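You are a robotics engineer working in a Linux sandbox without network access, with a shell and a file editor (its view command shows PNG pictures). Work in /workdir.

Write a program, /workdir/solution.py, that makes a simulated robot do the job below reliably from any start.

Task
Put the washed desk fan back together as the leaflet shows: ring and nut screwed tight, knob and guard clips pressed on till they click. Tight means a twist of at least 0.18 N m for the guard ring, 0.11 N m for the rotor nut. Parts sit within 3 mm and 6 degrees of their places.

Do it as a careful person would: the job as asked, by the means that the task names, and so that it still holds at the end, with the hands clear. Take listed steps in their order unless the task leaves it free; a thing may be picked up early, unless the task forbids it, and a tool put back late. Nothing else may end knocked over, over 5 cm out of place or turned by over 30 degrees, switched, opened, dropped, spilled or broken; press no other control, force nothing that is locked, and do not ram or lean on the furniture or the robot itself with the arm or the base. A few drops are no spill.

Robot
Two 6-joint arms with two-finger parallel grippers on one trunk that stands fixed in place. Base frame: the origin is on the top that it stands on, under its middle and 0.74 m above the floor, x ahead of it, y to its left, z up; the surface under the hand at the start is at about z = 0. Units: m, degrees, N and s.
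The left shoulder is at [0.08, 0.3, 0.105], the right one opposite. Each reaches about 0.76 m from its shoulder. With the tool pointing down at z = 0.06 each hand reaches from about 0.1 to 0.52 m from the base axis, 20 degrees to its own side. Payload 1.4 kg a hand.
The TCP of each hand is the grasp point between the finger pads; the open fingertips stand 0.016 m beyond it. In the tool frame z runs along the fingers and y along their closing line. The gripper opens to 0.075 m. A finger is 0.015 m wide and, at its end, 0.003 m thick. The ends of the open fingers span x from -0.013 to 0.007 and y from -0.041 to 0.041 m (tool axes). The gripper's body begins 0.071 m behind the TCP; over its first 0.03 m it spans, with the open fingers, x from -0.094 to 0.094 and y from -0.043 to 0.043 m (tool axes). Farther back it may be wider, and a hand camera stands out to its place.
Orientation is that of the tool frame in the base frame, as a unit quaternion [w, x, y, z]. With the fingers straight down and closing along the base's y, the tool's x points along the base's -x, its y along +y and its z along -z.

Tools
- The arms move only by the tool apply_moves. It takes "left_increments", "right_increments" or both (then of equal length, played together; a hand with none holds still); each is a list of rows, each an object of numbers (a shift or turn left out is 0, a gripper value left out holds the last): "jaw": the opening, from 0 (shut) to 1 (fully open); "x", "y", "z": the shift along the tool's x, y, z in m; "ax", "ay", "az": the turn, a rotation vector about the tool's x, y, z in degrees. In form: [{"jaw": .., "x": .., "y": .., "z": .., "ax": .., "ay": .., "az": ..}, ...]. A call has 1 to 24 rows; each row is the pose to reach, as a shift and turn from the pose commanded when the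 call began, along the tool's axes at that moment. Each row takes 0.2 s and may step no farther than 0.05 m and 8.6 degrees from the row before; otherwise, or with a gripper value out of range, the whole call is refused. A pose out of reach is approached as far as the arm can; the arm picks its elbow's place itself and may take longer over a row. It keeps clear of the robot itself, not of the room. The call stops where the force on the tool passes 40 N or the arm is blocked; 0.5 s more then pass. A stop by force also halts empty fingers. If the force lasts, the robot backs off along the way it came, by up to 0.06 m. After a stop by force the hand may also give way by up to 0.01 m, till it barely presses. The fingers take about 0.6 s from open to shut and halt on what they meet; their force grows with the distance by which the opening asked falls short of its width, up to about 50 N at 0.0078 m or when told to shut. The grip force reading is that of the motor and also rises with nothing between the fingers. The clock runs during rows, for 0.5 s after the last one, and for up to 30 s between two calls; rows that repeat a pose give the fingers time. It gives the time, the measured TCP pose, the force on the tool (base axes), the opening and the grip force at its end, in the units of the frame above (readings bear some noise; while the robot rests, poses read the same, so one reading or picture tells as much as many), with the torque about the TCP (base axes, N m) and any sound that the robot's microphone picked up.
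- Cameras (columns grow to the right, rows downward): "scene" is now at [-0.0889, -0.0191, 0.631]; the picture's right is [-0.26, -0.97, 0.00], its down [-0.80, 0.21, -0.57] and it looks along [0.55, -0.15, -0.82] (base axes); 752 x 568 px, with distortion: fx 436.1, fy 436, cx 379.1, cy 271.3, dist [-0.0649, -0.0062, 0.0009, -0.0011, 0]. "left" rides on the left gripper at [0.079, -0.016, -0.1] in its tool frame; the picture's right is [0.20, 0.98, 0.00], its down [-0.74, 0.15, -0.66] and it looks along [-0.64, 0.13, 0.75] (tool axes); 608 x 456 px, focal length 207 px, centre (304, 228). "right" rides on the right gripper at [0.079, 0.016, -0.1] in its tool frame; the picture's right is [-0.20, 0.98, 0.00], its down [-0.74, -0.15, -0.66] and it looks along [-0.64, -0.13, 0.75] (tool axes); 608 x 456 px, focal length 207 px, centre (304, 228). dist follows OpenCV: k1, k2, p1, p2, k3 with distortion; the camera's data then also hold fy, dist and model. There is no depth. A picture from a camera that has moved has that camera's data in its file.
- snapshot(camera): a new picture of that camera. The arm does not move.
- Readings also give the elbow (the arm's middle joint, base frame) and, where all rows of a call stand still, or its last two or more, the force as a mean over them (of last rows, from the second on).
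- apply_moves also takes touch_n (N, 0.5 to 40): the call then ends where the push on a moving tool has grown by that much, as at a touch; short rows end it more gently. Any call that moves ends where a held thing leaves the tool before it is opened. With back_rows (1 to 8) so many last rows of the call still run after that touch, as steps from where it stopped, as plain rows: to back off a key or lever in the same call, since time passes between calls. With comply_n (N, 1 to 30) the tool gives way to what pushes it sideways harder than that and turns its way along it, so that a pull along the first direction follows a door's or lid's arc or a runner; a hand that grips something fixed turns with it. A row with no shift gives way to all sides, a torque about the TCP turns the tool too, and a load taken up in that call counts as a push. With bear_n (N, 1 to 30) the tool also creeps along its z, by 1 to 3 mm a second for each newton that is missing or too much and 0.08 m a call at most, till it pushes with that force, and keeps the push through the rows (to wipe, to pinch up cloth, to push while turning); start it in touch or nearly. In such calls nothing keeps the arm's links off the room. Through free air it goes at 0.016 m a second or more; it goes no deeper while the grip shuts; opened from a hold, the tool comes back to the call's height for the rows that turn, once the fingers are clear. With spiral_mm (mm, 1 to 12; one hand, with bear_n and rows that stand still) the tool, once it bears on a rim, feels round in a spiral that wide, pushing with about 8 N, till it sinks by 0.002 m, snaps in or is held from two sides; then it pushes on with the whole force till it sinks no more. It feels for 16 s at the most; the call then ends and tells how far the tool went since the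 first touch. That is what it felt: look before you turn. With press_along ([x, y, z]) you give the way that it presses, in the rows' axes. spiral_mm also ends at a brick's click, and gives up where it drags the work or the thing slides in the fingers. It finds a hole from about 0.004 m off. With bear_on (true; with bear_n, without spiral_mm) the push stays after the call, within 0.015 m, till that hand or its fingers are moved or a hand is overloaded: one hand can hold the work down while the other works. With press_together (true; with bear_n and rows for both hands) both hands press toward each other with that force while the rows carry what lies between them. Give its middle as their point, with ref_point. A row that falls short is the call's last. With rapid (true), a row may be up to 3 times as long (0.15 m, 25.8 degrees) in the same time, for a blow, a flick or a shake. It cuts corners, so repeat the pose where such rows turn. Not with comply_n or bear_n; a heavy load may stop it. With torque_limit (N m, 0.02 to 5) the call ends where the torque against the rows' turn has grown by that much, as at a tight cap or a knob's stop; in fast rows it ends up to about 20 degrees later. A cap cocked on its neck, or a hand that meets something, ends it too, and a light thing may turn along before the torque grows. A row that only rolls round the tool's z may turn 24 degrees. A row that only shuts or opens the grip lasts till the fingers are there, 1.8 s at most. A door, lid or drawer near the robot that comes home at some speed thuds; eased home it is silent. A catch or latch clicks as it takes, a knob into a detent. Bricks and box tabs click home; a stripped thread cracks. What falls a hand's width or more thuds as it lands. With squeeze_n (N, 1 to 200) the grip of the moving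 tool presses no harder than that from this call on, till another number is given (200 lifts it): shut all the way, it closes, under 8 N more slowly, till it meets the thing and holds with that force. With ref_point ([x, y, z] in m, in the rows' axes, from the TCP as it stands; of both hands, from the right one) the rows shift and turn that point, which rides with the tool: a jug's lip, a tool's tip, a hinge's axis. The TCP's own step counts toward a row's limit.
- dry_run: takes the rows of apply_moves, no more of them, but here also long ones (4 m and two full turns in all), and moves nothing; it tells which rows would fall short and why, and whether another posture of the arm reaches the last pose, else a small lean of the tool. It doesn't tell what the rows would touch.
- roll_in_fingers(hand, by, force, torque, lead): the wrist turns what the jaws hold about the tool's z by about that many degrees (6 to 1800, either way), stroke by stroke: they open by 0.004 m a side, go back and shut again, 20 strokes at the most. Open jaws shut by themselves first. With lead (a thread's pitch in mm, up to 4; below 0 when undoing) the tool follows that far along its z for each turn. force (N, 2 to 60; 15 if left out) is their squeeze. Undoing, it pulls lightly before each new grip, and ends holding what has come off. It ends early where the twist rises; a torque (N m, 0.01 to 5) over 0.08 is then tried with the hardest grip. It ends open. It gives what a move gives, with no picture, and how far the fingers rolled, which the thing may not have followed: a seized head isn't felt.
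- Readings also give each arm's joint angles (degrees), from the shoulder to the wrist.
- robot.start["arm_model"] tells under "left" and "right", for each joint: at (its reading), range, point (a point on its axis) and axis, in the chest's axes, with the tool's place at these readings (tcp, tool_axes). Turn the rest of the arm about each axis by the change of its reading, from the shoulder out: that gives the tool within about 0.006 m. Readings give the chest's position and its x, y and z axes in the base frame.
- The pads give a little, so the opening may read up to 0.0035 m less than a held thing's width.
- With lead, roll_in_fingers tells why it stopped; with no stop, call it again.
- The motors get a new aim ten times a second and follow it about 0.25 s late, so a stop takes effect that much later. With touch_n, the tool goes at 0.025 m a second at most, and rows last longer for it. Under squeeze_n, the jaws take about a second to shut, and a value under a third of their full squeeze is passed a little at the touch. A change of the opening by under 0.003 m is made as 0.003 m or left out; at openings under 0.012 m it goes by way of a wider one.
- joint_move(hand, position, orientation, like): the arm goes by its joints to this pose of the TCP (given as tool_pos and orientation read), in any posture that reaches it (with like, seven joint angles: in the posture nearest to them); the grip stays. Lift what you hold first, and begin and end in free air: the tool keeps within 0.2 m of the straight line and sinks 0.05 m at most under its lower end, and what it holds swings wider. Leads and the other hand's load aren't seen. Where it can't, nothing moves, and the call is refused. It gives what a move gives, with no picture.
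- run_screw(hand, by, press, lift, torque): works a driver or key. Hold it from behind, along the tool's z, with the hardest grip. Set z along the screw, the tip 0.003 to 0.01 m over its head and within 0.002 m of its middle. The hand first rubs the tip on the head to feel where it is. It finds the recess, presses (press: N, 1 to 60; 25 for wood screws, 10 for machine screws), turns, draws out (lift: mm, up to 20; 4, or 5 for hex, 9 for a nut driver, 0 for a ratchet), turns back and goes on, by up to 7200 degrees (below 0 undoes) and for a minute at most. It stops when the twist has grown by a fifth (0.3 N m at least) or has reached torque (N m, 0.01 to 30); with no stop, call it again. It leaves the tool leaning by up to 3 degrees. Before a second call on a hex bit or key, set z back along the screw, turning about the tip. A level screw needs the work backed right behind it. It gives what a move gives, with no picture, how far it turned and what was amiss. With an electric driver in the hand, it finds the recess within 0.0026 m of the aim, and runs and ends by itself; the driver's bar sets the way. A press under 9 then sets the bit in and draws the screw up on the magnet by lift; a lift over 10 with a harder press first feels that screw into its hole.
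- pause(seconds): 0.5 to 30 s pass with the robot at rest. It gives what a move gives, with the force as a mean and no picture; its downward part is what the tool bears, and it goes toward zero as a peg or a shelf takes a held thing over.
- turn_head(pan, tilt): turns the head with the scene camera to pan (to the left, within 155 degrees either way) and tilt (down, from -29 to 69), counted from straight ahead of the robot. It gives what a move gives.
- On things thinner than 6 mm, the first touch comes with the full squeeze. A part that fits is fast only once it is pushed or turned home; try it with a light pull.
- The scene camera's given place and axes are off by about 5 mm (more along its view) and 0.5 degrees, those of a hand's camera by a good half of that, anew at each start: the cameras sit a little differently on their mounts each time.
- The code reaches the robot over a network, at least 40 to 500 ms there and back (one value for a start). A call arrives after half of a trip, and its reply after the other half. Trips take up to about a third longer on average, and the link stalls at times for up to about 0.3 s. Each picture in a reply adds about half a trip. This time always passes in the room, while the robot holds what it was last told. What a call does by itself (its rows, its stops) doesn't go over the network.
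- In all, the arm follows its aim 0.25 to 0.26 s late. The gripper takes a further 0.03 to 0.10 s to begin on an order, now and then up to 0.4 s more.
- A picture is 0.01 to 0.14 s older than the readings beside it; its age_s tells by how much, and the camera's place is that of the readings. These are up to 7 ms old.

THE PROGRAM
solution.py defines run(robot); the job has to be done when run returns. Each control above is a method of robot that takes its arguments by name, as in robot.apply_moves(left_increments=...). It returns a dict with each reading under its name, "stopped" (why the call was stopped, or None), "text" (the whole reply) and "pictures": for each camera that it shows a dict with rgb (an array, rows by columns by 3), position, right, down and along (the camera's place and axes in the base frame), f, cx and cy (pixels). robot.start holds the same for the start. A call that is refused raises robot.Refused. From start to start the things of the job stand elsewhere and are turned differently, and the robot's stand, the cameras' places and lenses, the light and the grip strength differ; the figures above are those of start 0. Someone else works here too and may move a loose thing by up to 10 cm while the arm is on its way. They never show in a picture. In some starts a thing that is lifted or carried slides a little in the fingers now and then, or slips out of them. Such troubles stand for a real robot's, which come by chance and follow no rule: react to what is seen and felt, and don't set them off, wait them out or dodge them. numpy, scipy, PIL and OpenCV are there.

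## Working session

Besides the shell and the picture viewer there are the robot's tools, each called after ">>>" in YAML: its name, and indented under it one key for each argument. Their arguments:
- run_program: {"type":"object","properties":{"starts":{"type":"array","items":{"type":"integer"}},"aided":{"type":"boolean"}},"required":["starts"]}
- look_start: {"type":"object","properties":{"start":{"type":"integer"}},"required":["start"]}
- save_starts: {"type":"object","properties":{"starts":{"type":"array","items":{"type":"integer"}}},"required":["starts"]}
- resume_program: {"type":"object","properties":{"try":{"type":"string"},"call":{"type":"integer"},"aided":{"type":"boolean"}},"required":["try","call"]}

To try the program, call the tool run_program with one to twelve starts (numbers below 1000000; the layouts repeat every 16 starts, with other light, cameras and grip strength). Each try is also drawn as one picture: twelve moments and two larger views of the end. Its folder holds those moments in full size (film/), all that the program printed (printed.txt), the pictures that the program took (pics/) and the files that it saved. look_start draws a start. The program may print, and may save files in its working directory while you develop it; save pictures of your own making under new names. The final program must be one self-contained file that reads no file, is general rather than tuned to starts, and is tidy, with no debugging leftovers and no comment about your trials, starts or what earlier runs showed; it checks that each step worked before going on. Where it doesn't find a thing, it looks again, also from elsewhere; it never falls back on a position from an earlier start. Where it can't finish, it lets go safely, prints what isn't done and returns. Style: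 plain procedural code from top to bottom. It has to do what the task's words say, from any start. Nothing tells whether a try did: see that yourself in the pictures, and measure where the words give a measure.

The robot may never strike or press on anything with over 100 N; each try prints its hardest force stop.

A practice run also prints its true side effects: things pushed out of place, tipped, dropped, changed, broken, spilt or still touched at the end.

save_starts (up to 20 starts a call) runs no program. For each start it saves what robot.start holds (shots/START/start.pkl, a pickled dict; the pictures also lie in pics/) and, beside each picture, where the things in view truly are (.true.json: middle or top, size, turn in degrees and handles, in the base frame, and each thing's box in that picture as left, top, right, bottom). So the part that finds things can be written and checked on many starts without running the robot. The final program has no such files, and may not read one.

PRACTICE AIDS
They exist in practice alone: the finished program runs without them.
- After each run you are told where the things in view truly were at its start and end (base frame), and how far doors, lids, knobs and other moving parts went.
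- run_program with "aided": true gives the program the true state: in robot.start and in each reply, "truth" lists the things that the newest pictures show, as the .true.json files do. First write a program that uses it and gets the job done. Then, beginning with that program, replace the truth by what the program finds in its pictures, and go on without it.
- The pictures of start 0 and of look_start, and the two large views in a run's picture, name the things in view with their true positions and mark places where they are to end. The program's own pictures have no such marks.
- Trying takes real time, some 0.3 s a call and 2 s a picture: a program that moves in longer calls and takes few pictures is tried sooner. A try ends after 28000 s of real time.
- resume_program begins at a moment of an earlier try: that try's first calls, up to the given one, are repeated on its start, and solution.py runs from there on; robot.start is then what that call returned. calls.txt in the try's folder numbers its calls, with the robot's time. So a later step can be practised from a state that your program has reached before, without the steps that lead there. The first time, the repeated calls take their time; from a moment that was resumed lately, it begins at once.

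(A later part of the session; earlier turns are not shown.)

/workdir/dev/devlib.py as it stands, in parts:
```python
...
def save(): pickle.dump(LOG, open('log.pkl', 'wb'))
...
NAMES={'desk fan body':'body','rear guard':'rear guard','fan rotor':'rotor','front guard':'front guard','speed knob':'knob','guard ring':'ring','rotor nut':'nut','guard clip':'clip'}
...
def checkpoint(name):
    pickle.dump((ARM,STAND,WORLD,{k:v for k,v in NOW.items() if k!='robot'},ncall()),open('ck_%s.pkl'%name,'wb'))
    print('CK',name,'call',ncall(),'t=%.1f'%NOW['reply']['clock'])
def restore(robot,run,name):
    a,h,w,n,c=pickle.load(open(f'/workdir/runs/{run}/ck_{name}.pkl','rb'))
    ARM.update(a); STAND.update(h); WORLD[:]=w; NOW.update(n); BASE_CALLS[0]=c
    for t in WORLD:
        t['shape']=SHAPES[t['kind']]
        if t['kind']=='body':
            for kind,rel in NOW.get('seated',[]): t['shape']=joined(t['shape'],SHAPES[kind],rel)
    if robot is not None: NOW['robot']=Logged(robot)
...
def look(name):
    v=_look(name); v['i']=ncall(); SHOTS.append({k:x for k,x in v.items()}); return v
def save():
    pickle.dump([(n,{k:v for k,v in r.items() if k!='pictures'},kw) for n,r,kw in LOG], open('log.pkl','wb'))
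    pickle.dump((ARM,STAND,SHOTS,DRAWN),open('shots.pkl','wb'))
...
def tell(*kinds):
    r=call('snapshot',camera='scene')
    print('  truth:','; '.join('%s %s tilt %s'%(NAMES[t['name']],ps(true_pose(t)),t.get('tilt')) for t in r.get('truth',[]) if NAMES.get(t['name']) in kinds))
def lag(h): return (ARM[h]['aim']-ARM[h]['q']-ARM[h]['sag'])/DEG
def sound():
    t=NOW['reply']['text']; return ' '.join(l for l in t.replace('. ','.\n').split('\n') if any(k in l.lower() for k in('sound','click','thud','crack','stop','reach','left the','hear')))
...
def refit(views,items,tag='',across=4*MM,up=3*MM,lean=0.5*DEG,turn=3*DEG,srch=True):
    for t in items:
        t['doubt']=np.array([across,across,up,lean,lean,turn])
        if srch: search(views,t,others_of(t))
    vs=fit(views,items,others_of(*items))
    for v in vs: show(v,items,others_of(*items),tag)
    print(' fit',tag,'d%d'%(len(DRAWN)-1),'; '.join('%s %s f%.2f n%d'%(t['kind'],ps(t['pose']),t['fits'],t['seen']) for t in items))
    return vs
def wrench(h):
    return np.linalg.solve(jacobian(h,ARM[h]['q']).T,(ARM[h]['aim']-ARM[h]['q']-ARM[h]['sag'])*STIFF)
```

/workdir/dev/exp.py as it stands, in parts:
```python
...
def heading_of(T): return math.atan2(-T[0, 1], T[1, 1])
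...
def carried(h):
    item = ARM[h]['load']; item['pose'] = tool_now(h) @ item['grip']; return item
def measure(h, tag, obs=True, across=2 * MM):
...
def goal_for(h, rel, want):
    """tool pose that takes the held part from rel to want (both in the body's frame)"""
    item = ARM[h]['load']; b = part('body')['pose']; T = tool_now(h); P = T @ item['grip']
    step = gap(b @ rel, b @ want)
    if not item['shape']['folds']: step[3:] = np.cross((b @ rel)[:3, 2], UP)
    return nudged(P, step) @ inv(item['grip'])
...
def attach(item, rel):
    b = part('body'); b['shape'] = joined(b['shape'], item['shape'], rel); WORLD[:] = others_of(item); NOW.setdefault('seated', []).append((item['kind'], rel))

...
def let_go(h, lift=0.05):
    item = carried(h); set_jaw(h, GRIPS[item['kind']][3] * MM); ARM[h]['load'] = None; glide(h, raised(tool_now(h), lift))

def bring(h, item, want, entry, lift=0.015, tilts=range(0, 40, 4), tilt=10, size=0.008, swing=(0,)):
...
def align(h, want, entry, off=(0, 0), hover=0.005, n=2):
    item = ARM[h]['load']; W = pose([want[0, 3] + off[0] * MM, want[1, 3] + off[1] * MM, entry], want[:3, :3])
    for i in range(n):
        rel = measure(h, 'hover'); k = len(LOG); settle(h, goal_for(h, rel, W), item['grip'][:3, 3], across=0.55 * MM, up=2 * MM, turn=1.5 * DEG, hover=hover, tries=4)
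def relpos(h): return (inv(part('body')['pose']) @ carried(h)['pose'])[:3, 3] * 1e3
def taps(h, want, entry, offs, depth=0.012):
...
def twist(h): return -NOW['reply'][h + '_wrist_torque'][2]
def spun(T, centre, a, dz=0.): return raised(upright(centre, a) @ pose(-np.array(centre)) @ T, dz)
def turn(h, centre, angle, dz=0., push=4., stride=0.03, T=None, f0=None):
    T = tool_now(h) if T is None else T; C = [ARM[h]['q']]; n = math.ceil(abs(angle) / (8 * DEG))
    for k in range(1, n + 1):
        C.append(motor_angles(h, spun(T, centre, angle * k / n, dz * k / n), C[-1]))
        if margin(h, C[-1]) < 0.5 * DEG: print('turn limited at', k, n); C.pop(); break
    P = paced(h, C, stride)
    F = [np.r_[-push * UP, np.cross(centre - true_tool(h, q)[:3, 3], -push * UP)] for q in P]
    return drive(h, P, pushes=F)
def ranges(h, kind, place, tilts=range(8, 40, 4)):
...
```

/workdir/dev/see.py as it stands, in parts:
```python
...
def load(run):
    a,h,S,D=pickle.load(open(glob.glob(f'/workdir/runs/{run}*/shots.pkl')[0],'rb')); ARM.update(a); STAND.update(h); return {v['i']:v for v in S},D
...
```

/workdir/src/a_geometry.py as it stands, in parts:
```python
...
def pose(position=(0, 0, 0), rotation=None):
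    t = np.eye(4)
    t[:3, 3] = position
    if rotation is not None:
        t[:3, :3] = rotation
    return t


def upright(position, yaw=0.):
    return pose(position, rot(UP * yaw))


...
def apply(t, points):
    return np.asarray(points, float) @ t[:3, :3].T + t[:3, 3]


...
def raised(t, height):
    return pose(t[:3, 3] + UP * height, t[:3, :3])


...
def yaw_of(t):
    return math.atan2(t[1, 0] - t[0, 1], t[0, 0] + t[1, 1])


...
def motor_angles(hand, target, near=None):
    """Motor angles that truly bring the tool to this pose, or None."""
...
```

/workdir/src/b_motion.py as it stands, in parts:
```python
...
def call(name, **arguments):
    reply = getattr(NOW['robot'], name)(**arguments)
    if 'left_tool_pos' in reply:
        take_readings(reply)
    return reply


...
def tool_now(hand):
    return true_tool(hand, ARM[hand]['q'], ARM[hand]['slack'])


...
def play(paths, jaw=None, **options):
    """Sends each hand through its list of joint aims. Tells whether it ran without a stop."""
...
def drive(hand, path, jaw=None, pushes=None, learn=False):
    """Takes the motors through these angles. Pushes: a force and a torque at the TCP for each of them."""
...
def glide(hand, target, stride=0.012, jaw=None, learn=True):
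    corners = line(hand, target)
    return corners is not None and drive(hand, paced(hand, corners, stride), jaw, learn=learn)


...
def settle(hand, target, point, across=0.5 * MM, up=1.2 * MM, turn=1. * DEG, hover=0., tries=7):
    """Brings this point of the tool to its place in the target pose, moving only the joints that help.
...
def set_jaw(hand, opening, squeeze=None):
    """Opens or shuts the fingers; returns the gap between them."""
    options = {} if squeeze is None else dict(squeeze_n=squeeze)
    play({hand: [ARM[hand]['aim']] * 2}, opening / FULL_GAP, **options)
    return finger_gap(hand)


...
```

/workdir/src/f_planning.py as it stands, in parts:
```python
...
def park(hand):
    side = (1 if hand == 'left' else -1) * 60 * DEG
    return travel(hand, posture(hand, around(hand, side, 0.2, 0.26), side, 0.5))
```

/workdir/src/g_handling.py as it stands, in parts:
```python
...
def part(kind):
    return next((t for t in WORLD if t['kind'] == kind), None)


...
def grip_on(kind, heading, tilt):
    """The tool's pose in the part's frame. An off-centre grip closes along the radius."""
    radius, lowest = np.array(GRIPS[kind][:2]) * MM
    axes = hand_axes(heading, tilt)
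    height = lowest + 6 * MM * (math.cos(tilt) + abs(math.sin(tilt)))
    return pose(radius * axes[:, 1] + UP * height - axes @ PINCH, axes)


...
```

>>> resume_program:
  try: "018_start3"
  call: 251
  aided: true

```text
start 3: the program ran to its end; ended at 450 s after 46 calls; force stops 0; side effects: df ring is still touched; picture: runs/020_start3/film.png
truly, at the start (base frame, m): desk fan body middle [0.422, -0.052, 0.084], turned -90.0 degrees; rear guard middle [0.376, 0.378, 0.036], turned -179.0 degrees; fan rotor middle [0.304, -0.279, 0.02], turned -55.0 degrees; front guard middle [0.447, -0.432, 0.029], turned -90.0 degrees; speed knob middle [0.245, 0.217, 0.013], turned -8.0 degrees; guard ring middle [0.475, 0.165, 0.011], turned -90.0 degrees; rotor nut middle [0.407, 0.185, 0.015], turned -52.0 degrees; guard clip middle [0.202, 0.264, 0.007], turned 85.0 degrees; guard clip middle [0.329, 0.165, 0.013], turned 155.0 degrees; guard clip middle [0.464, -0.311, 0.013], turned 121.0 degrees; guard clip middle [0.327, -0.431, 0.013], turned -129.0 degrees; left fan tray middle [0.385, 0.275, 0.006], turned -90.0 degrees; right fan tray middle [0.385, -0.365, 0.006], turned -90.0 degrees; daisy t-shirt middle [0.332, 0.587, 0.044], its own corners (two of the hem, then the upper outer ends) [[0.34, 0.493, 0.003], [0.314, 0.597, 0.002], [0.461, 0.506, 0.012], [0.273, 0.518, 0.001]], the middle of its top edge [0.364, 0.697, 0.005], 12% lying open; desk fan leaflet middle [0.647, -0.045, 0.133], turned -90.0 degrees
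truly, at the end (base frame, m): desk fan body middle [0.23, -0.019, 0.084], turned -74.0 degrees; rear guard middle [0.263, -0.009, 0.136], turned 107.0 degrees; fan rotor middle [0.304, -0.279, 0.02], turned -55.0 degrees; front guard middle [0.447, -0.432, 0.029], turned -90.0 degrees; speed knob middle [0.156, -0.04, 0.03], turned -45.0 degrees; guard ring middle [0.263, -0.009, 0.121], turned -140.0 degrees; rotor nut middle [0.407, 0.185, 0.015], turned -52.0 degrees; guard clip middle [0.202, 0.264, 0.007], turned 85.0 degrees; guard clip middle [0.329, 0.165, 0.013], turned 155.0 degrees; guard clip middle [0.464, -0.311, 0.013], turned 121.0 degrees; guard clip middle [0.327, -0.431, 0.013], turned -129.0 degrees; left fan tray middle [0.385, 0.275, 0.006], turned -90.0 degrees; desk fan leaflet middle [0.647, -0.045, 0.133], turned -90.0 degrees; right fan tray middle [0.385, -0.365, 0.006], turned -90.0 degrees
True (261.4 -12.0 -0.2 | -0.2 0.7 -176.5)
[(8, -115, 115, 230), (12, -105, 105, 210), (16, -100, 95, 195), (20, -95, 90, 185), (24, -90, 90, 180), (28, -90, 85, 175), (32, -85, 85, 170), (36, -85, 85, 170)]
[(8, 0, 0, -5), (12, 0, 0, -5), (16, 0, 0, -5), (20, 0, 0, -5), (24, 0, 0, -5), (28, 0, 0, -5), (32, -20, -20, 0), (36, -35, 0, 35)]
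 fit look d1 ring (472.0 167.4 5.1 | -0.0 -0.2 -90.8) f0.91 n282
 choose ring score 1.20 tilt 16 rel -3 -0 ease 1.00 1.00
 fit above d2 ring (472.0 167.8 5.0 | -0.0 -0.2 -90.9) f0.85 n149
 take (True, True, True) gap 41.5 56.7 grip err [-0.04  0.09 -0.18]
True True
 meas high d4 rel (-0.3 1.0 178.0 | -0.7 -1.2 49.5) f 0.76 0.64 n 179 dgrip [ 0.83  0.01 -0.51] sd [0.23 0.26 0.24] sway [array([2. , 1.3, 2. ])]
 meas hover d6 rel (-2.1 -1.4 130.4 | -1.1 -0.3 50.1) f 0.80 0.52 n 162 dgrip [-0.2  -0.19  0.67] sd [0.2  0.24 0.18] sway [array([-1.5, -1.8, -0.8])]
 meas hover d8 rel (0.9 -0.0 126.5 | -0.6 -1.1 51.2) f 0.85 0.51 n 164 dgrip [-0.46 -0.15  0.67] sd [0.21 0.23 0.18] sway [array([ 0.7,  0.2, -4. ])]
 meas hover d10 rel (0.1 -0.9 127.2 | -1.2 -1.2 50.1) f 0.85 0.53 n 159 dgrip [ 0.6   0.04 -0.81] sd [0.21 0.24 0.19] sway [array([ 0.2, -0.9, -1.4])]
CK ring_hover call 285 t=430.3
[ -0.32  -0.7  114.26] 
 meas touch d12 rel (-0.1 -0.1 114.2 | -1.3 -1.0 50.1) f 0.86 0.53 n 155 dgrip [-0.59 -0.02  0.47] sd [0.29 0.3  0.31] sway [array([ 0.3, -1. , -2.1])]
30 [  1.35  -4.22 112.2 ] 0.62 [0.7, 2.5, 3.3] [-0.17  1.27  0.36  0.38  0.8   4.02] 
-30 [  1.17  -4.66 111.94] -0.06 [-1.9, 0.8, 1.1] [-0.01  0.8   0.73  0.43  0.22 -0.48] 
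-30 [  1.05  -4.59 111.23] -0.05 [-2.5, 1.3, 2.7] [-0.33  1.32  0.57  0.59  0.1  -0.73] 
-30 [  1.38  -4.89 110.96] -0.05 [-1.5, 0.3, 2.5] [-0.41  1.74  0.08  0.76  0.02 -0.58] 
30 [  3.65  -3.74 111.49] 0.08 [1.1, -1.5, 4.2] [-0.03  0.66  1.1   0.22  0.28  0.57] 
30 [  4.26  -2.95 111.53] 0.06 [1.3, -1.9, 5.4] [0.29 0.67 0.98 0.25 0.02 0.45] 
 meas turned d14 rel (2.9 -2.5 113.4 | -1.7 -0.4 45.9) f 0.80 0.31 n 145 dgrip [-1.09  0.23 -0.95] sd [0.29 0.34 0.35] sway [array([ 2.1, -1.1, -1. ])]
  truth: body (262.7 -9.6 0.0 | -0.0 0.0 -164.0) tilt 0; ring (263.0 -9.0 115.0 | -0.0 0.0 -140.0) tilt 0
```

```bash
cd /workdir; cat > solution.py <<'E'
import sys
sys.path.insert(0, '/workdir/dev')
from exp import *
def tr(name):
    r=call('snapshot',camera='scene'); return ' '.join('%s z%.1f yaw %.0f'%(NAMES[t['name']],t['foot_top_z'][0]*1e3,t['yaw']) for t in r['truth'] if NAMES.get(t['name']) in name)
def run(robot):
    restore(robot, '020_start3', 'ring_hover')
    b = part('body'); h = 'left'; r = part('ring')
    dip(h, r['grip'][:3, 3], 0.014); print(relpos(h), sound(), tr(('ring','body')))
    print([t for t in NOW['reply']['truth'] if t['name']=='guard ring'])
    c = carried(h)['pose'][:3, 3]; T0 = tool_now(h); a0 = 0
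    total = 0
    for stroke in range(8):
        while a0 > -70:
            step = -35 if total > -620 else -10
            turn(h, c, step * DEG, T=spun(T0, c, a0 * DEG, max(total, -720) / 360 * 0.003)); a0 += step; total += step
            print(total, relpos(h), '%.2f' % twist(h), NOW['reply'][h + '_ft_force'], lag(h), sound(), tr(('ring','body')) if total < -600 or a0 <= -70 else '')
            if twist(h) < -0.15: break
        if twist(h) < -0.15: break
        set_jaw(h, 0.058); turn(h, c, 140 * DEG, push=0, T=spun(T0, c, a0 * DEG, max(total, -720) / 360 * 0.003)); a0 += 140
        print('back', relpos(h)); print(set_jaw(h, 0, 8), NOW['reply'][h + '_grip_force'], relpos(h))
    checkpoint('ring_seat')
    save()
E
```

```text
(no output)
```

>>> resume_program:
  try: "020_start3"
  call: 285
  aided: true

```text
start 3: the program ran to its end; ended at 558 s after 69 calls; force stops 0; side effects: df rear is still touched; df ring is still touched; picture: runs/021_start3/film.png
truly, at the start (base frame, m): desk fan body middle [0.422, -0.052, 0.084], turned -90.0 degrees; rear guard middle [0.376, 0.378, 0.036], turned -179.0 degrees; fan rotor middle [0.304, -0.279, 0.02], turned -55.0 degrees; front guard middle [0.447, -0.432, 0.029], turned -90.0 degrees; speed knob middle [0.245, 0.217, 0.013], turned -8.0 degrees; guard ring middle [0.475, 0.165, 0.011], turned -90.0 degrees; rotor nut middle [0.407, 0.185, 0.015], turned -52.0 degrees; guard clip middle [0.202, 0.264, 0.007], turned 85.0 degrees; guard clip middle [0.329, 0.165, 0.013], turned 155.0 degrees; guard clip middle [0.464, -0.311, 0.013], turned 121.0 degrees; guard clip middle [0.327, -0.431, 0.013], turned -129.0 degrees; left fan tray middle [0.385, 0.275, 0.006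], turned -90.0 degrees; right fan tray middle [0.385, -0.365, 0.006], turned -90.0 degrees; daisy t-shirt middle [0.332, 0.587, 0.044], its own corners (two of the hem, then the upper outer ends) [[0.34, 0.493, 0.003], [0.314, 0.597, 0.002], [0.461, 0.506, 0.012], [0.273, 0.518, 0.001]], the middle of its top edge [0.364, 0.697, 0.005], 12% lying open; desk fan leaflet middle [0.647, -0.045, 0.133], turned -90.0 degrees
truly, at the end (base frame, m): desk fan body middle [0.231, -0.015, 0.084], turned -86.0 degrees; rear guard middle [0.265, -0.013, 0.136], turned 95.0 degrees; fan rotor middle [0.304, -0.279, 0.02], turned -55.0 degrees; front guard middle [0.447, -0.432, 0.029], turned -90.0 degrees; speed knob middle [0.153, -0.02, 0.03], turned -57.0 degrees; guard ring middle [0.265, -0.013, 0.115], turned -125.0 degrees; rotor nut middle [0.407, 0.185, 0.015], turned -52.0 degrees; guard clip middle [0.202, 0.264, 0.007], turned 85.0 degrees; guard clip middle [0.329, 0.165, 0.013], turned 155.0 degrees; guard clip middle [0.464, -0.311, 0.013], turned 121.0 degrees; guard clip middle [0.327, -0.431, 0.013], turned -129.0 degrees; left fan tray middle [0.385, 0.275, 0.006], turned -90.0 degrees; desk fan leaflet middle [0.647, -0.045, 0.133], turned -90.0 degrees; right fan tray middle [0.385, -0.365, 0.006], turned -90.0 degrees
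85 [ -0.32   0.61 110.36] -0.07 [-0.3, 1.1, 2.1] [-0.1   0.49  0.95  0.65 -0.43 -0.91]  
-420 [  0.1    1.03 109.99] -0.05 [-0.1, -0.1, 2.2] [ 0.03  0.76  0.55  1.19 -0.   -0.76]  
-455 [  0.62   1.2  109.39] -0.09 [-0.8, 0.2, 2.9] [ 0.1   1.22  0.51  1.12  0.29 -0.75]  
-490 [  1.27   0.41 108.68] -0.06 [-0.4, 1.4, 2.8] [-0.05  1.38  0.19  1.05  0.07 -0.85]  body z0.0 yaw -86 ring z111.0 yaw 108
back [  0.38  -0.25 110.18]
0.0418 6.9 [  0.23   0.11 109.77]
-525 [  0.42  -0.07 109.02] -0.05 [0.9, -2.1, 4.8] [-0.09  0.2   1.32  0.09 -0.31 -0.99]  
-560 [  0.18  -0.41 108.76] -0.08 [-0.1, -1.1, 2.7] [ 0.11  0.54  0.86  0.61  0.01 -0.59]  
-595 [  0.58  -0.17 108.1 ] -0.08 [-1.6, 1.0, 4.3] [ 0.09  1.22  0.5   0.86  0.09 -0.64]  
-630 [  0.76  -0.4  107.26] -0.07 [-1.2, 0.2, 2.3] [ 0.06  0.79  0.95  0.2   0.05 -0.62]  body z0.0 yaw -86 ring z110.0 yaw -33
back [  0.51  -0.13 108.52]
0.0425 5.4 [  0.11  -0.23 108.19]
-640 [  0.23  -0.4  107.94] -0.10 [0.1, -0.9, 3.5] [-0.14  0.35  1.13  0.09 -0.29 -0.92]  body z0.0 yaw -86 ring z110.0 yaw -43
-650 [  0.57  -0.28 107.47] -0.05 [0.2, -2.1, 3.0] [-0.08  0.24  1.19  0.08 -0.17 -0.88]  body z0.0 yaw -86 ring z110.0 yaw -52
-660 [  0.63  -0.05 107.25] -0.05 [0.0, -1.2, 3.0] [-0.01  0.4   0.94  0.43 -0.19 -0.77]  body z0.0 yaw -86 ring z110.0 yaw -62
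-670 [  0.57  -0.28 107.09] -0.04 [1.7, -2.3, 5.4] [-0.11  0.14  1.29  0.09 -0.23 -0.92]  body z0.0 yaw -86 ring z109.0 yaw -72
-680 [ -0.21  -0.67 106.94] -0.10 [-2.5, 2.6, -0.3] [-0.11  0.01  1.45 -0.01 -0.29 -0.89]  body z0.0 yaw -86 ring z109.0 yaw -82
-690 [  0.43  -0.42 106.84] -0.05 [-1.9, 2.2, 0.9] [-0.23  0.35  0.99  0.45 -0.42 -0.78]  body z0.0 yaw -86 ring z109.0 yaw -92
-700 [  0.77  -0.26 106.92] -0.02 [0.3, -0.5, -0.1] [-0.17  0.26  0.13  1.28 -0.21 -0.72]  body z0.0 yaw -86 ring z109.0 yaw -102
-710 [  0.4   -0.25 106.69] -0.11 [-0.6, 1.4, 0.4] [-0.14  0.3   0.03  1.43 -0.29 -0.97]  body z0.0 yaw -86 ring z109.0 yaw -112
-720 [  0.1   -0.44 106.28] -0.01 [-0.6, 0.6, 3.0] [-0.1   0.98  0.7   0.7  -0.21 -0.59]  body z0.0 yaw -86 ring z109.0 yaw -122
-730 [  0.15  -2.14 105.76] -0.07 [-1.5, 0.4, 3.1] [ 0.09  1.2   0.31  0.71 -0.28 -0.53]  body z0.0 yaw -86 ring z109.0 yaw -124
-740 [  0.51  -3.46 105.62] -0.14 [-1.1, 1.7, 0.9] [-0.05  0.95  0.61  0.22 -0.89 -1.6 ]  body z0.0 yaw -86 ring z109.0 yaw -124
-750 [ -0.22  -5.59 105.51] -0.28 [-1.8, 1.8, 2.5] [-0.03  0.94  0.58 -0.04 -1.36 -2.11]  body z0.0 yaw -86 ring z109.0 yaw -125
CK ring_seat call 354 t=557.6
```

```bash
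cd /workdir; head -30 runs/021_start3/printed.txt | cut -c1-600; python - <<'E'
import pickle
L=pickle.load(open('runs/021_start3/log.pkl','rb'))
print(L[-2][1]['text'])
E
```

```text
[  0.02  -0.57 114.35]  body z0.0 yaw -86 ring z115.0 yaw -125
[{'name': 'guard ring', 'centre': [0.265, -0.013, 0.121], 'size': [0.042, 0.042, 0.012], 'yaw': -125.0, 'tilt': 0, 'foot_top_z': [0.115, 0.127]}]
-35 [  0.63  -0.24 113.66] -0.07 [-0.6, 0.3, 4.1] [-0.02  1.44  0.4   0.95 -0.2  -0.87]  
-70 [  0.23  -0.56 113.39] -0.03 [-1.8, 1.7, 3.4] [ 0.11  1.62  0.13  0.99 -0.04 -0.67]  body z0.0 yaw -86 ring z114.0 yaw 166
back [  0.65  -0.17 114.27]
0.0415 6.3 [  0.84   0.55 113.83]
-105 [  0.64  -0.27 113.11] -0.07 [0.7, -2.6, 3.7] [-0.04  0.54  0.98  0.39 -0.09 -0.6 ]  
-140 [  0.82  -0.24 112.49] -0.07 [-0.6, -0.5, 2.9] [ 0.01  0.53  0.93  0.5  -0.06 -0.82]  
-175 [  0.45  -0.16 112.1 ] -0.10 [-0.2, 0.4, 4.4] [ 0.11  1.15  0.7   0.67  0.1  -0.58]  
-210 [  0.43  -0.22 111.44] -0.08 [0.0, -0.3, 4.5] [ 0.09  0.96  0.86  0.32  0.05 -0.43]  body z0.0 yaw -86 ring z113.0 yaw 25
back [  0.23   0.1  112.59]
0.0425 7.6 [ -0.86   0.28 112.71]
-245 [ -0.69   0.53 111.84] -0.05 [2.5, -2.8, 4.9] [ 0.01  0.56  0.92  0.69 -0.36 -1.01]  
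-280 [  0.17   1.25 111.39] -0.04 [-0.8, 2.5, 1.2] [ 0.03  0.51  0.95  0.84  0.12 -0.45]  
-315 [  0.63   1.41 110.7 ] -0.10 [-2.0, 1.9, 1.9] [ 0.18  1.29  0.45  1.2   0.5  -0.67]  
-350 [  0.99   0.64 110.09] -0.04 [-2.0, 1.3, 2.4] [ 0.05  0.99  0.77  0.54  0.24 -0.64]  body z0.0 yaw -86 ring z112.0 yaw -115
back [  0.4    0.3  111.77]
0.0422 7.0 [ -0.63   0.01 111.36]
-385 [ -0.32   0.61 110.36] -0.07 [-0.3, 1.1, 2.1] [-0.1   0.49  0.95  0.65 -0.43 -0.91]  
-420 [  0.1    1.03 109.99] -0.05 [-0.1, -0.1, 2.2] [ 0.03  0.76  0.55  1.19 -0.   -0.76]  
-455 [  0.62   1.2  109.39] -0.09 [-0.8, 0.2, 2.9] [ 0.1   1.22  0.51  1.12  0.29 -0.75]  
-490 [  1.27   0.41 108.68] -0.06 [-0.4, 1.4, 2.8] [-0.05  1.38  0.19  1.05  0.07 -0.85]  body z0.0 yaw -86 ring z111.0 yaw 108
back [  0.38  -0.25 110.18]
0.0418 6.9 [  0.23   0.11 109.77]
-525 [  0.42  -0.07 109.02] -0.05 [0.9, -2.1, 4.8] [-0.09  0.2   1.32  0.09 -0.31 -0.99]  
-560 [  0.18  -0.41 108.76] -0.08 [-0.1, -1.1, 2.7] [ 0.11  0.54  0.86  0.61  0.01 -0.59]  
-595 [  0.58  -0.17 108.1 ] -0.08 [-1.6, 1.0, 4.3] [ 0.09  1.22  0.5   0.86  0.09 -0.64]  
-630 [  0.76  -0.4  107.26] -0.07 [-1.2, 0.2, 2.3] [ 0.06  0.79  0.95  0.2   0.05 -0.62]  body z0.0 yaw -86 ring z110.0 yaw -33
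back [  0.51  -0.13 108.52]
0.0425 5.4 [  0.11  -0.23 108.19]
clock: 557.6
left_tool_pos: [0.261, -0.0153, 0.1289]
left_orientation: [0.081, 0.783, 0.609, -0.094]
left_ft_force: [-1.8, 1.8, 2.5]
left_wrist_torque: [-0.03, -0.16, 0.28]
left_finger_gap: 0.0425
left_grip_force: 8.7
left_joint angles: [57.9, 19.7, 0.0, 79.5, 70.4, 80.2, -45.4]
left_elbow: [0.118, 0.2081, 0.3541]
right_tool_pos: [0.1789, -0.1253, 0.2397]
right_orientation: [-0.378, 0.622, -0.571, -0.378]
right_ft_force: [-1.0, 0.1, -0.3]
right_wrist_torque: [-0.02, -0.02, 0.0]
right_finger_gap: 0.0496
right_grip_force: 0.0
right_joint angles: [19.4, -37.5, 0.0, 118.2, 67.7, 30.1, -57.0]
right_elbow: [-0.0729, -0.3471, 0.3139]
left joints allow a turn about the tool's z of: [70.0, -170.0]
chest position: [-0.0001, -0.0, 0.1049]
chest axes: [[1.0, 0.0, 0.0], [0.0, 1.0, 0.0], [0.0, 0.0, 1.0]]
head pan, tilt: [0.1, 58.0]
```

View /workdir/runs/021_start3/film.png

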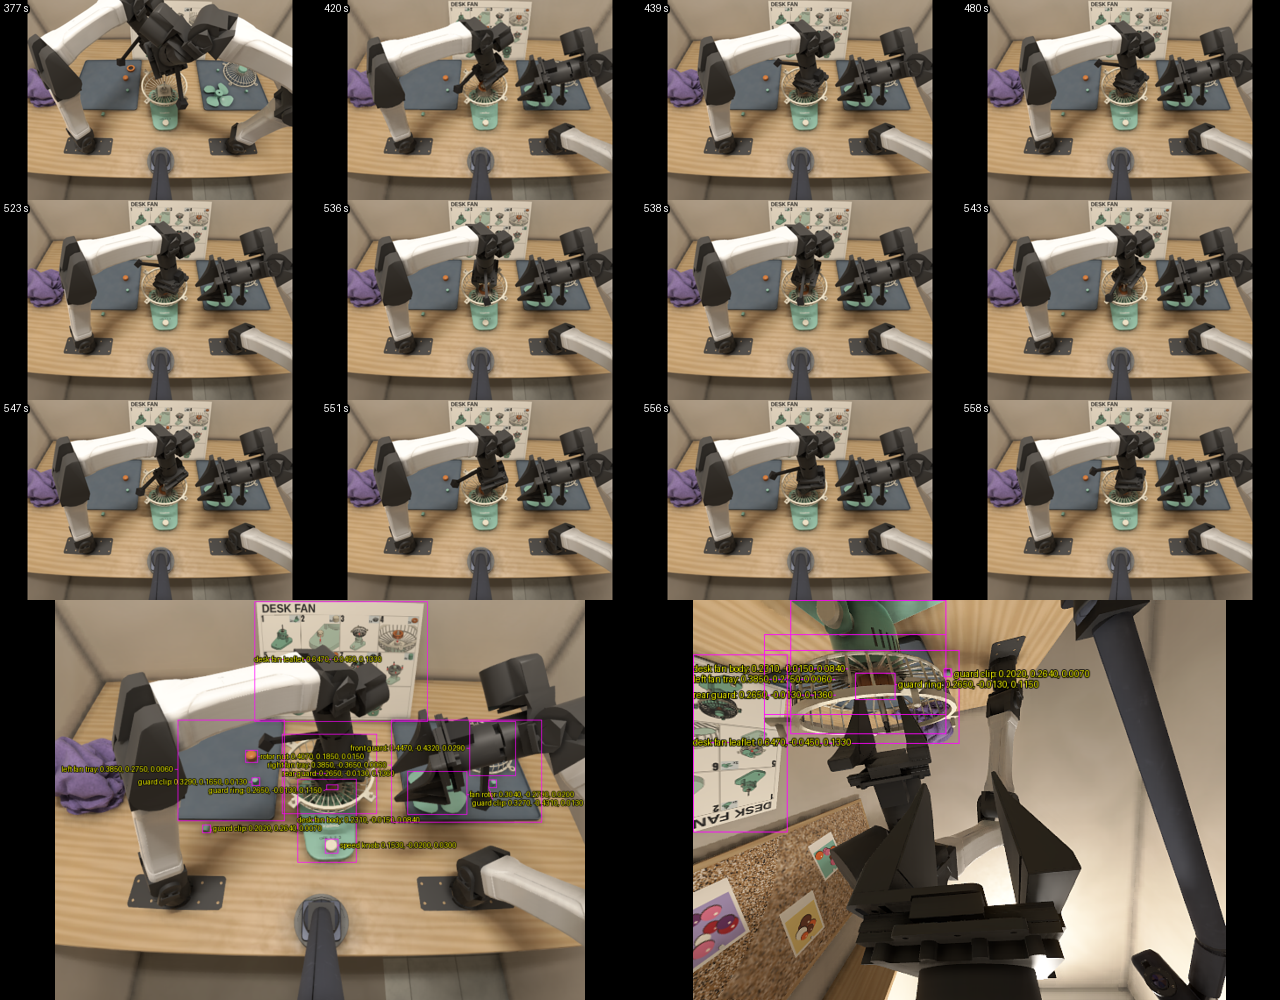

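```bash
cd /workdir; cat >> dev/exp.py <<'E'
def tr(*name):
    r=call('snapshot',camera='scene'); return ' '.join('%s z%.1f yaw %.0f'%(NAMES[t['name']],t['foot_top_z'][0]*1e3,t['yaw']) for t in r['truth'] if NAMES.get(t['name']) in name)
E
cat > solution.py <<'E'
import sys
sys.path.insert(0, '/workdir/dev')
from exp import *
def run(robot):
    restore(robot, '021_start3', 'ring_seat')
    b = part('body'); h = 'left'; r = part('ring')
    c = apply(b['pose'], [0, 0, 0.109]); hd = heading_of(tool_now(h))
    set_jaw(h, 0.058); T0 = pose(c) @ grip_on('ring', hd, 16 * DEG); glide(h, T0); settle(h, T0, PINCH, up=0.7*MM)
    print(set_jaw(h, 0, 200), NOW['reply'][h + '_grip_force'], tr('ring', 'body'), twist(h))
    T0 = tool_now(h); a = 0; q = ARM[h]['q']
    for k in range(16):
        a -= 1.5
        q2 = motor_angles(h, spun(T0, c, a * DEG), q); drive(h, [(q + q2) / 2, q2], pushes=None) if k == 0 else play({h: [ARM[h]['aim'] + (q2 - q) / 2, ARM[h]['aim'] + q2 - q]}); q = q2
        print(a, 'hand %.1f' % ((heading_of(tool_now(h)) - hd) / DEG), '%.2f' % twist(h), NOW['reply'][h + '_ft_force'], lag(h), sound(), 'w %.2f' % wrench(h)[5], tr('ring', 'body'), '%.2f' % twist(h))
    save()
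E
```

```text
(no output)
```

>>> resume_program:
  try: "021_start3"
  call: 354
  aided: true

```text
start 3: the program ran to its end; ended at 586 s after 40 calls; force stops 0; side effects: df ring is still touched; picture: runs/022_start3/film.png
truly, at the start (base frame, m): desk fan body middle [0.422, -0.052, 0.084], turned -90.0 degrees; rear guard middle [0.376, 0.378, 0.036], turned -179.0 degrees; fan rotor middle [0.304, -0.279, 0.02], turned -55.0 degrees; front guard middle [0.447, -0.432, 0.029], turned -90.0 degrees; speed knob middle [0.245, 0.217, 0.013], turned -8.0 degrees; guard ring middle [0.475, 0.165, 0.011], turned -90.0 degrees; rotor nut middle [0.407, 0.185, 0.015], turned -52.0 degrees; guard clip middle [0.202, 0.264, 0.007], turned 85.0 degrees; guard clip middle [0.329, 0.165, 0.013], turned 155.0 degrees; guard clip middle [0.464, -0.311, 0.013], turned 121.0 degrees; guard clip middle [0.327, -0.431, 0.013], turned -129.0 degrees; left fan tray middle [0.385, 0.275, 0.006], turned -90.0 degrees; right fan tray middle [0.385, -0.365, 0.006], turned -90.0 degrees; daisy t-shirt middle [0.332, 0.587, 0.044], its own corners (two of the hem, then the upper outer ends) [[0.34, 0.493, 0.003], [0.314, 0.597, 0.002], [0.461, 0.506, 0.012], [0.273, 0.518, 0.001]], the middle of its top edge [0.364, 0.697, 0.005], 12% lying open; desk fan leaflet middle [0.647, -0.045, 0.133], turned -90.0 degrees
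truly, at the end (base frame, m): desk fan body middle [0.234, -0.006, 0.084], turned -105.0 degrees; rear guard middle [0.267, -0.015, 0.136], turned 76.0 degrees; fan rotor middle [0.304, -0.279, 0.02], turned -55.0 degrees; front guard middle [0.447, -0.432, 0.029], turned -90.0 degrees; speed knob middle [0.158, 0.014, 0.03], turned -76.0 degrees; guard ring middle [0.267, -0.015, 0.115], turned -146.0 degrees; rotor nut middle [0.407, 0.185, 0.015], turned -52.0 degrees; guard clip middle [0.202, 0.264, 0.007], turned 85.0 degrees; guard clip middle [0.329, 0.165, 0.013], turned 155.0 degrees; guard clip middle [0.464, -0.311, 0.013], turned 121.0 degrees; guard clip middle [0.327, -0.431, 0.013], turned -129.0 degrees; left fan tray middle [0.385, 0.275, 0.006], turned -90.0 degrees; desk fan leaflet middle [0.647, -0.045, 0.133], turned -90.0 degrees; right fan tray middle [0.385, -0.365, 0.006], turned -90.0 degrees
0.0415 56.7 body z0.0 yaw -86 ring z109.0 yaw -125 -0.01
-1.5 hand -1.5 -0.07 [-3.8, 3.9, 0.6] [-0.02  0.34 -0.15  0.27 -0.54 -0.96]  w -0.26 body z0.0 yaw -87 ring z109.0 yaw -126 -0.07
-3.0 hand -2.5 -0.17 [-2.8, 3.1, 0.2] [-0.09  0.12  0.2   0.05 -0.85 -1.55]  w -0.29 body z0.0 yaw -88 ring z109.0 yaw -127 -0.17
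-4.5 hand -3.7 -0.23 [-2.6, 2.0, -0.3] [-0.04  0.24  0.02  0.38 -0.9  -1.81]  w -0.39 body z0.0 yaw -89 ring z109.0 yaw -128 -0.23
-6.0 hand -5.6 -0.17 [0.9, -1.3, 0.0] [ 0.15  0.06  0.32  0.06 -0.93 -1.29]  w -0.22 body z0.0 yaw -90 ring z109.0 yaw -130 -0.17
-7.5 hand -5.8 -0.51 [-4.0, 5.1, -0.5] [-0.06  0.13  0.15  0.44 -1.14 -2.58]  w -0.51 body z0.0 yaw -91 ring z109.0 yaw -130 -0.51
-9.0 hand -7.1 -0.44 [-2.1, 3.1, 0.8] [ 0.07  0.22  0.07  0.51 -1.09 -2.78]  w -0.57 body z0.0 yaw -91 ring z109.0 yaw -131 -0.44
-10.5 hand -8.6 -0.45 [-3.1, 2.0, -0.8] [ 0.04  0.25 -0.02  0.72 -0.87 -2.89]  w -0.61 body z0.0 yaw -92 ring z109.0 yaw -133 -0.45
-12.0 hand -10.3 -0.36 [-2.3, 0.9, -0.8] [ 0.08  0.08  0.26  0.47 -1.   -2.63]  w -0.49 body z0.0 yaw -94 ring z109.0 yaw -134 -0.36
-13.5 hand -11.3 -0.48 [-1.4, 0.1, 0.1] [ 0.05  0.23  0.06  0.8  -0.94 -3.21]  w -0.66 body z0.0 yaw -94 ring z109.0 yaw -135 -0.48
-15.0 hand -13.1 -0.41 [-0.6, 0.5, -0.3] [ 0.07  0.12  0.21  0.69 -0.88 -2.82]  w -0.54 body z0.0 yaw -96 ring z109.0 yaw -137 -0.41
-16.5 hand -14.3 -0.47 [1.9, -4.3, 2.4] [ 0.07  0.07  0.31  0.71 -1.02 -3.19]  w -0.59 body z0.0 yaw -97 ring z109.0 yaw -138 -0.47
-18.0 hand -15.8 -0.50 [-3.3, 2.8, 0.2] [ 0.1   0.1   0.21  0.74 -0.89 -3.11]  w -0.60 body z0.0 yaw -99 ring z109.0 yaw -140 -0.50
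-19.5 hand -17.7 -0.38 [-2.9, 2.3, -0.2] [ 0.09  0.07  0.25  0.71 -0.82 -2.76]  w -0.52 body z0.0 yaw -100 ring z109.0 yaw -141 -0.38
-21.0 hand -18.9 -0.50 [-1.8, 2.4, 0.1] [ 0.09  0.12  0.16  0.86 -0.66 -3.06]  w -0.60 body z0.0 yaw -101 ring z109.0 yaw -142 -0.50
-22.5 hand -20.8 -0.39 [-1.6, 2.6, 0.4] [ 0.13  0.22  0.06  0.92 -0.35 -2.72]  w -0.57 body z0.0 yaw -103 ring z109.0 yaw -144 -0.39
-24.0 hand -22.8 -0.37 [-3.3, 3.7, -0.5] [-0.02  0.22  0.06  0.85 -0.21 -2.17]  w -0.47 body z0.0 yaw -105 ring z109.0 yaw -146 -0.37
```

```bash
cd /workdir; cat > solution.py <<'E'
import sys
sys.path.insert(0, '/workdir/dev')
from exp import *
def run(robot):
    restore(robot, '021_start3', 'ring_seat')
    b = part('body'); h = 'left'; r = part('ring')
    c = apply(b['pose'], [0, 0, 0.109]); hd = heading_of(tool_now(h))
    set_jaw(h, 0.058); T0 = pose(c) @ grip_on('ring', hd, 16 * DEG); glide(h, T0)
    set_jaw(h, 0, 200); turn(h, c, -6 * DEG, push=0); print(twist(h), tr('ring', 'body'))
    set_jaw(h, 0.058); ARM[h]['load'] = None; attach(r, upright((0, 0, 0.109))); glide(h, raised(tool_now(h), 0.075))
    refit([look(h), look('right')], [b], 'body', across=3 * MM, turn=4 * DEG); tell('body')
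    park(h); checkpoint('ring_on')
    h = 'right'; r = part('rotor')
    want = bring(h, r, upright([0, 0, 0.126]), 0.168, lift=0.012, tilt=20, size=0.012)
    align(h, want, 0.168); measure(h, 'hover'); checkpoint('rotor_hover'); tell('rotor', 'body')
    taps(h, want, 0.168, [(0, 0), (1.5, 0), (-1.5, 0), (0, 1.5), (0, -1.5), (2.5, 0), (0, 2.5), (-2.5, 0), (0, -2.5)])
    save()
E
```

```text
(no output)
```

>>> resume_program:
  try: "021_start3"
  call: 354
  aided: true

```text
start 3: the program ran to its end; ended at 701 s after 102 calls; force stops 0; side effects: df rotor is still touched; picture: runs/023_start3/film.png
truly, at the start (base frame, m): desk fan body middle [0.422, -0.052, 0.084], turned -90.0 degrees; rear guard middle [0.376, 0.378, 0.036], turned -179.0 degrees; fan rotor middle [0.304, -0.279, 0.02], turned -55.0 degrees; front guard middle [0.447, -0.432, 0.029], turned -90.0 degrees; speed knob middle [0.245, 0.217, 0.013], turned -8.0 degrees; guard ring middle [0.475, 0.165, 0.011], turned -90.0 degrees; rotor nut middle [0.407, 0.185, 0.015], turned -52.0 degrees; guard clip middle [0.202, 0.264, 0.007], turned 85.0 degrees; guard clip middle [0.329, 0.165, 0.013], turned 155.0 degrees; guard clip middle [0.464, -0.311, 0.013], turned 121.0 degrees; guard clip middle [0.327, -0.431, 0.013], turned -129.0 degrees; left fan tray middle [0.385, 0.275, 0.006], turned -90.0 degrees; right fan tray middle [0.385, -0.365, 0.006], turned -90.0 degrees; daisy t-shirt middle [0.332, 0.587, 0.044], its own corners (two of the hem, then the upper outer ends) [[0.34, 0.493, 0.003], [0.314, 0.597, 0.002], [0.461, 0.506, 0.012], [0.273, 0.518, 0.001]], the middle of its top edge [0.364, 0.697, 0.005], 12% lying open; desk fan leaflet middle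 [0.647, -0.045, 0.133], turned -90.0 degrees
truly, at the end (base frame, m): desk fan body middle [0.232, -0.013, 0.084], turned -90.0 degrees; rear guard middle [0.266, -0.012, 0.136], turned 92.0 degrees; fan rotor middle [0.267, -0.01, 0.189], turned 0.0 degrees; front guard middle [0.447, -0.432, 0.029], turned -90.0 degrees; speed knob middle [0.154, -0.013, 0.03], turned -61.0 degrees; guard ring middle [0.266, -0.012, 0.115], turned -129.0 degrees; rotor nut middle [0.407, 0.185, 0.015], turned -52.0 degrees; guard clip middle [0.202, 0.264, 0.007], turned 85.0 degrees; guard clip middle [0.329, 0.165, 0.013], turned 155.0 degrees; guard clip middle [0.464, -0.311, 0.013], turned 121.0 degrees; guard clip middle [0.327, -0.431, 0.013], turned -129.0 degrees; left fan tray middle [0.385, 0.275, 0.006], turned -90.0 degrees; desk fan leaflet middle [0.647, -0.045, 0.133], turned -90.0 degrees; right fan tray middle [0.385, -0.365, 0.006], turned -90.0 degrees
-0.46 body z0.0 yaw -90 ring z109.0 yaw -129
 fit body d1 body (262.6 -11.1 -0.0 | -0.1 0.5 -179.3) f0.55 n2428
  truth: body (266.0 -13.0 0.0 | -0.0 0.0 -180.0) tilt 0
CK ring_on call 365 t=574.5
 fit look d3 rotor (302.9 -277.8 6.6 | -0.2 -0.1 -53.8) f0.88 n772
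 choose rotor score 1.18 tilt 24 rel 1 6 ease 1.00 1.00
 fit above d4 rotor (302.2 -278.5 6.7 | -0.0 -0.0 -53.7) f0.77 n445
 take (True, True, True) gap 34.4 57.1 grip err [-0.98 -0.77 -0.6 ]
True True
 meas hover d6 rel (2.1 -2.2 179.2 | 0.2 -0.5 -179.7) f 0.67 0.60 n 534 dgrip [-0.3   0.91  0.97] sd [0.11 0.11 0.11] sway [array([ 0.6, -0.6, -0.1])]
 meas hover d8 rel (0.6 0.7 174.0 | -0.1 0.5 -179.8) f 0.66 0.60 n 536 dgrip [ 0.03 -0.05 -0.1 ] sd [0.11 0.1  0.11] sway [array([ 0.4, -0.5, -0.4])]
 meas hover d10 rel (0.6 0.7 174.0 | -0.2 0.5 -179.7) f 0.67 0.59 n 537 dgrip [-0.01 -0.01  0.01] sd [0.11 0.1  0.11] sway [array([ 0.4, -0.5, -0.4])]
CK rotor_hover call 390 t=614.6
  truth: body (266.0 -13.0 0.0 | -0.0 0.0 -180.0) tilt 0; rotor (266.0 -13.0 172.0 | -0.0 0.0 0.0) tilt 1
off (0, 0) 0 at [-0.28 -0.22] -> [-0.18 -0.08] z 156.7 yaw 180.2 [-1.1, -1.8, -1.0] 
off (1.5, 0) 4 at [1.54 2.44] -> [0.27 1.27] z 158.7 yaw 180.1 [0.3, -0.3, 0.0] 
off (-1.5, 0) 4 at [-1.56 -0.47] -> [-0.09  0.76] z 156.0 yaw 179.6 [-1.3, -1.1, -0.1] 
off (0, 1.5) 4 at [0.01 2.6 ] -> [-0.23  1.39] z 155.6 yaw 179.3 [-2.1, -1.7, -1.3] 
off (0, -1.5) 4 at [ 0.21 -1.67] -> [ 0.26 -0.39] z 156.6 yaw 180.5 [-2.6, -2.1, -1.5] 
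off (2.5, 0) 4 at [ 1.15 -0.42] -> [ 0.83 -0.13] z 155.0 yaw 178.6 [-1.8, -1.7, -0.5] 
off (0, 2.5) 1 at [-0.73  2.21] -> [-0.44  0.71] z 157.3 yaw 180.4 [0.1, 0.8, 0.7] 
off (-2.5, 0) 4 at [-2.71 -0.59] -> [-4.47 -1.93] z 167.7 yaw 180.6 [-1.2, -0.7, 5.1] 
off (0, -2.5) 4 at [-1.04 -2.84] -> [-2.64 -4.52] z 167.7 yaw 180.0 [-2.9, -2.8, 3.0]
```

```bash
cd /workdir; cat > solution.py <<'E'
import sys
sys.path.insert(0, '/workdir/dev')
from exp import *
def run(robot):
    restore(robot, '023_start3', 'rotor_hover')
    b = part('body'); h = 'right'; r = part('rotor'); want = upright([0, 0, 0.126], yaw_of(inv(b['pose']) @ r['pose']))
    dip(h, r['grip'][:3, 3], 0.018); print(relpos(h))
    rel = inv(b['pose']) @ carried(h)['pose']
    print(glide(h, goal_for(h, rel, raised(want, -0.002)), stride=0.006, learn=False), relpos(h), NOW['reply'][h + '_ft_force'], sound(), tr('rotor', 'body'))
    measure(h, 'down'); let_go(h, 0.06); print(tr('rotor'))
    refit([look(h), look('left')], [r, b], 'rotor', across=2 * MM, srch=False); attach(r, upright((0, 0, 0.126), yaw_of(inv(b['pose']) @ r['pose'])))
    park(h); park('left'); checkpoint('rotor_on')
    h = 'left'; r = part('nut')
    ranges(h, 'nut', b['pose'] @ upright((0, 0, 0.16)))
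    want = bring(h, r, upright([0, 0, 0.156]), 0.168, lift=0.012, tilt=24, tilts=(24, 28), size=0.01, swing=(-60, -30, 0, 30, 60))
    align(h, want, 0.168); measure(h, 'hover'); checkpoint('nut_hover')
    dip(h, r['grip'][:3, 3], 0.014); print(relpos(h), sound(), tr('nut')); measure(h, 'touch')
    c = carried(h)['pose'][:3, 3]; T0 = tool_now(h); a0 = 0
    for a in (-4, -4, -4, 4, 4, 4, 4, 4, 4):
        turn(h, c, a * DEG, push=2, T=spun(T0, c, a0 * DEG)); a0 += a; print(a0, relpos(h), '%.2f' % twist(h), NOW['reply'][h + '_ft_force'], lag(h), sound(), tr('nut', 'rotor', 'body'))
    save()
E
```

```text
(no output)
```

>>> resume_program:
  try: "023_start3"
  call: 390
  aided: true

```text
start 3: the program ran to its end; ended at 701 s after 61 calls; force stops 0; side effects: df body is still touched; picture: runs/024_start3/film.png
truly, at the start (base frame, m): desk fan body middle [0.422, -0.052, 0.084], turned -90.0 degrees; rear guard middle [0.376, 0.378, 0.036], turned -179.0 degrees; fan rotor middle [0.304, -0.279, 0.02], turned -55.0 degrees; front guard middle [0.447, -0.432, 0.029], turned -90.0 degrees; speed knob middle [0.245, 0.217, 0.013], turned -8.0 degrees; guard ring middle [0.475, 0.165, 0.011], turned -90.0 degrees; rotor nut middle [0.407, 0.185, 0.015], turned -52.0 degrees; guard clip middle [0.202, 0.264, 0.007], turned 85.0 degrees; guard clip middle [0.329, 0.165, 0.013], turned 155.0 degrees; guard clip middle [0.464, -0.311, 0.013], turned 121.0 degrees; guard clip middle [0.327, -0.431, 0.013], turned -129.0 degrees; left fan tray middle [0.385, 0.275, 0.006], turned -90.0 degrees; right fan tray middle [0.385, -0.365, 0.006], turned -90.0 degrees; daisy t-shirt middle [0.332, 0.587, 0.044], its own corners (two of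 the hem, then the upper outer ends) [[0.34, 0.493, 0.003], [0.314, 0.597, 0.002], [0.461, 0.506, 0.012], [0.273, 0.518, 0.001]], the middle of its top edge [0.364, 0.697, 0.005], 12% lying open; desk fan leaflet middle [0.647, -0.045, 0.133], turned -90.0 degrees
truly, at the end (base frame, m): desk fan body middle [0.232, -0.013, 0.084], turned -90.0 degrees; rear guard middle [0.266, -0.012, 0.136], turned 92.0 degrees; fan rotor middle [0.266, -0.013, 0.141], turned 0.0 degrees; front guard middle [0.447, -0.432, 0.029], turned -90.0 degrees; speed knob middle [0.154, -0.013, 0.03], turned -61.0 degrees; guard ring middle [0.266, -0.012, 0.115], turned -129.0 degrees; rotor nut middle [0.477, 0.162, 0.015], turned -51.0 degrees; guard clip middle [0.202, 0.264, 0.007], turned 85.0 degrees; guard clip middle [0.329, 0.165, 0.013], turned 155.0 degrees; guard clip middle [0.327, -0.431, 0.013], turned -129.0 degrees; left fan tray middle [0.385, 0.275, 0.006], turned -90.0 degrees; desk fan leaflet middle [0.647, -0.045, 0.133], turned -90.0 degrees; right fan tray middle [0.385, -0.365, 0.006], turned -90.0 degrees
tor d3 rotor (264.2 -11.0 126.0 | 0.6 0.0 0.7) f0.67 n621; body (264.0 -11.1 0.5 | -0.2 0.3 -179.3) f0.62 n1615
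CK rotor_on call 402 t=636.4
[(8, 0, 0, -5), (12, -50, 50, 100), (16, -60, 60, 120), (20, -65, 65, 130), (24, -70, 70, 140), (28, -70, 70, 140), (32, -70, 70, 140), (36, -75, 70, 145)]
 fit look d5 nut (403.2 187.6 6.0 | -0.0 -0.4 -50.9) f0.81 n135
 choose nut score 1.20 tilt 24 rel -3 -0 ease 1.00 1.00
 fit above d6 nut (402.7 187.4 6.0 | -0.0 -0.5 -50.9) f0.04 n78
 take (True, True, True) gap 0.0 41.7 grip err [-0.29 -0.04  0.38]
True True
 meas hover d8 rel (-2.2 0.9 179.0 | 1.1 0.5 92.3) f 0.24 0.53 n 104 dgrip [1.95 0.08 0.03] sd [0.7  0.83 0.45] sway [array([-1.4, -3.4, -1.7])]
 meas hover d10 rel (1.1 -1.2 175.4 | 0.4 -0.4 92.1) f 0.14 0.55 n 104 dgrip [-0.59  0.04 -0.84] sd [0.67 0.78 0.43] sway [array([-1.6, -4.1, -1.3])]
 meas hover d12 rel (1.4 -2.5 172.9 | 0.2 -0.3 91.9) f 0.17 0.54 n 100 dgrip [ 0.86 -0.05 -0.16] sd [0.72 0.88 0.47] sway [array([-1.1, -4. , -1.6])]
CK nut_hover call 429 t=679.0
[  0.95  -1.87 163.33]  nut z5.0 yaw -51
 meas touch d14 rel (1.1 -2.5 164.1 | -0.9 -1.2 91.9) f 0.17 0.53 n 101 dgrip [ 0.19  0.01 -0.62] sd [0.65 0.83 0.51] sway [array([-1.6, -4.4, -1.9])]
-4 [  3.17  -5.85 162.95] -0.07 [-0.8, -0.3, 3.0] [-0.27  0.96  0.13  0.15 -0.57 -0.5 ]  body z0.0 yaw -90 rotor z125.0 yaw 0 nut z5.0 yaw -51
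-8 [  2.39  -6.4  163.25] -0.07 [-0.1, -1.1, 2.7] [-0.14  0.49  0.14 -0.65 -0.57 -0.33]  body z0.0 yaw -90 rotor z125.0 yaw 0 nut z5.0 yaw -51
-12 [  2.18  -6.4  162.9 ] -0.07 [-3.2, 3.3, -2.0] [-0.09  1.04 -0.01 -0.5  -0.51 -0.37]  body z0.0 yaw -90 rotor z125.0 yaw 0 nut z5.0 yaw -51
-8 [  2.69  -6.59 163.25] 0.07 [0.9, -1.7, 3.0] [ 0.23 -0.09  0.51 -0.85  0.38  0.65]  body z0.0 yaw -90 rotor z125.0 yaw 0 nut z5.0 yaw -51
-4 [  3.34  -7.03 162.98] 0.05 [2.2, -1.1, 1.6] [ 0.24  0.07  0.49 -0.69  0.41  0.38]  body z0.0 yaw -90 rotor z125.0 yaw 0 nut z5.0 yaw -51
0 [  2.87  -7.36 162.76] 0.03 [-2.9, 4.7, -2.9] [ 0.19  0.46  0.11 -0.8   0.19  0.61]  body z0.0 yaw -90 rotor z125.0 yaw 0 nut z5.0 yaw -51
4 [  3.18  -7.11 162.82] 0.06 [0.2, -0.1, 1.0] [ 0.21  0.58  0.21 -0.65  0.32  0.55]  body z0.0 yaw -90 rotor z125.0 yaw 0 nut z5.0 yaw -51
8 [  3.6   -6.58 162.6 ] 0.09 [-2.8, 4.1, 0.7] [ 0.19  1.09 -0.11 -0.59  0.48  0.59]  body z0.0 yaw -90 rotor z125.0 yaw 0 nut z5.0 yaw -51
12 [  3.71  -6.36 162.58] 0.03 [-1.3, 3.9, -1.0] [ 0.08  0.85  0.21 -0.86  0.33  0.59]  body z0.0 yaw -90 rotor z125.0 yaw 0 nut z5.0 yaw -51
```

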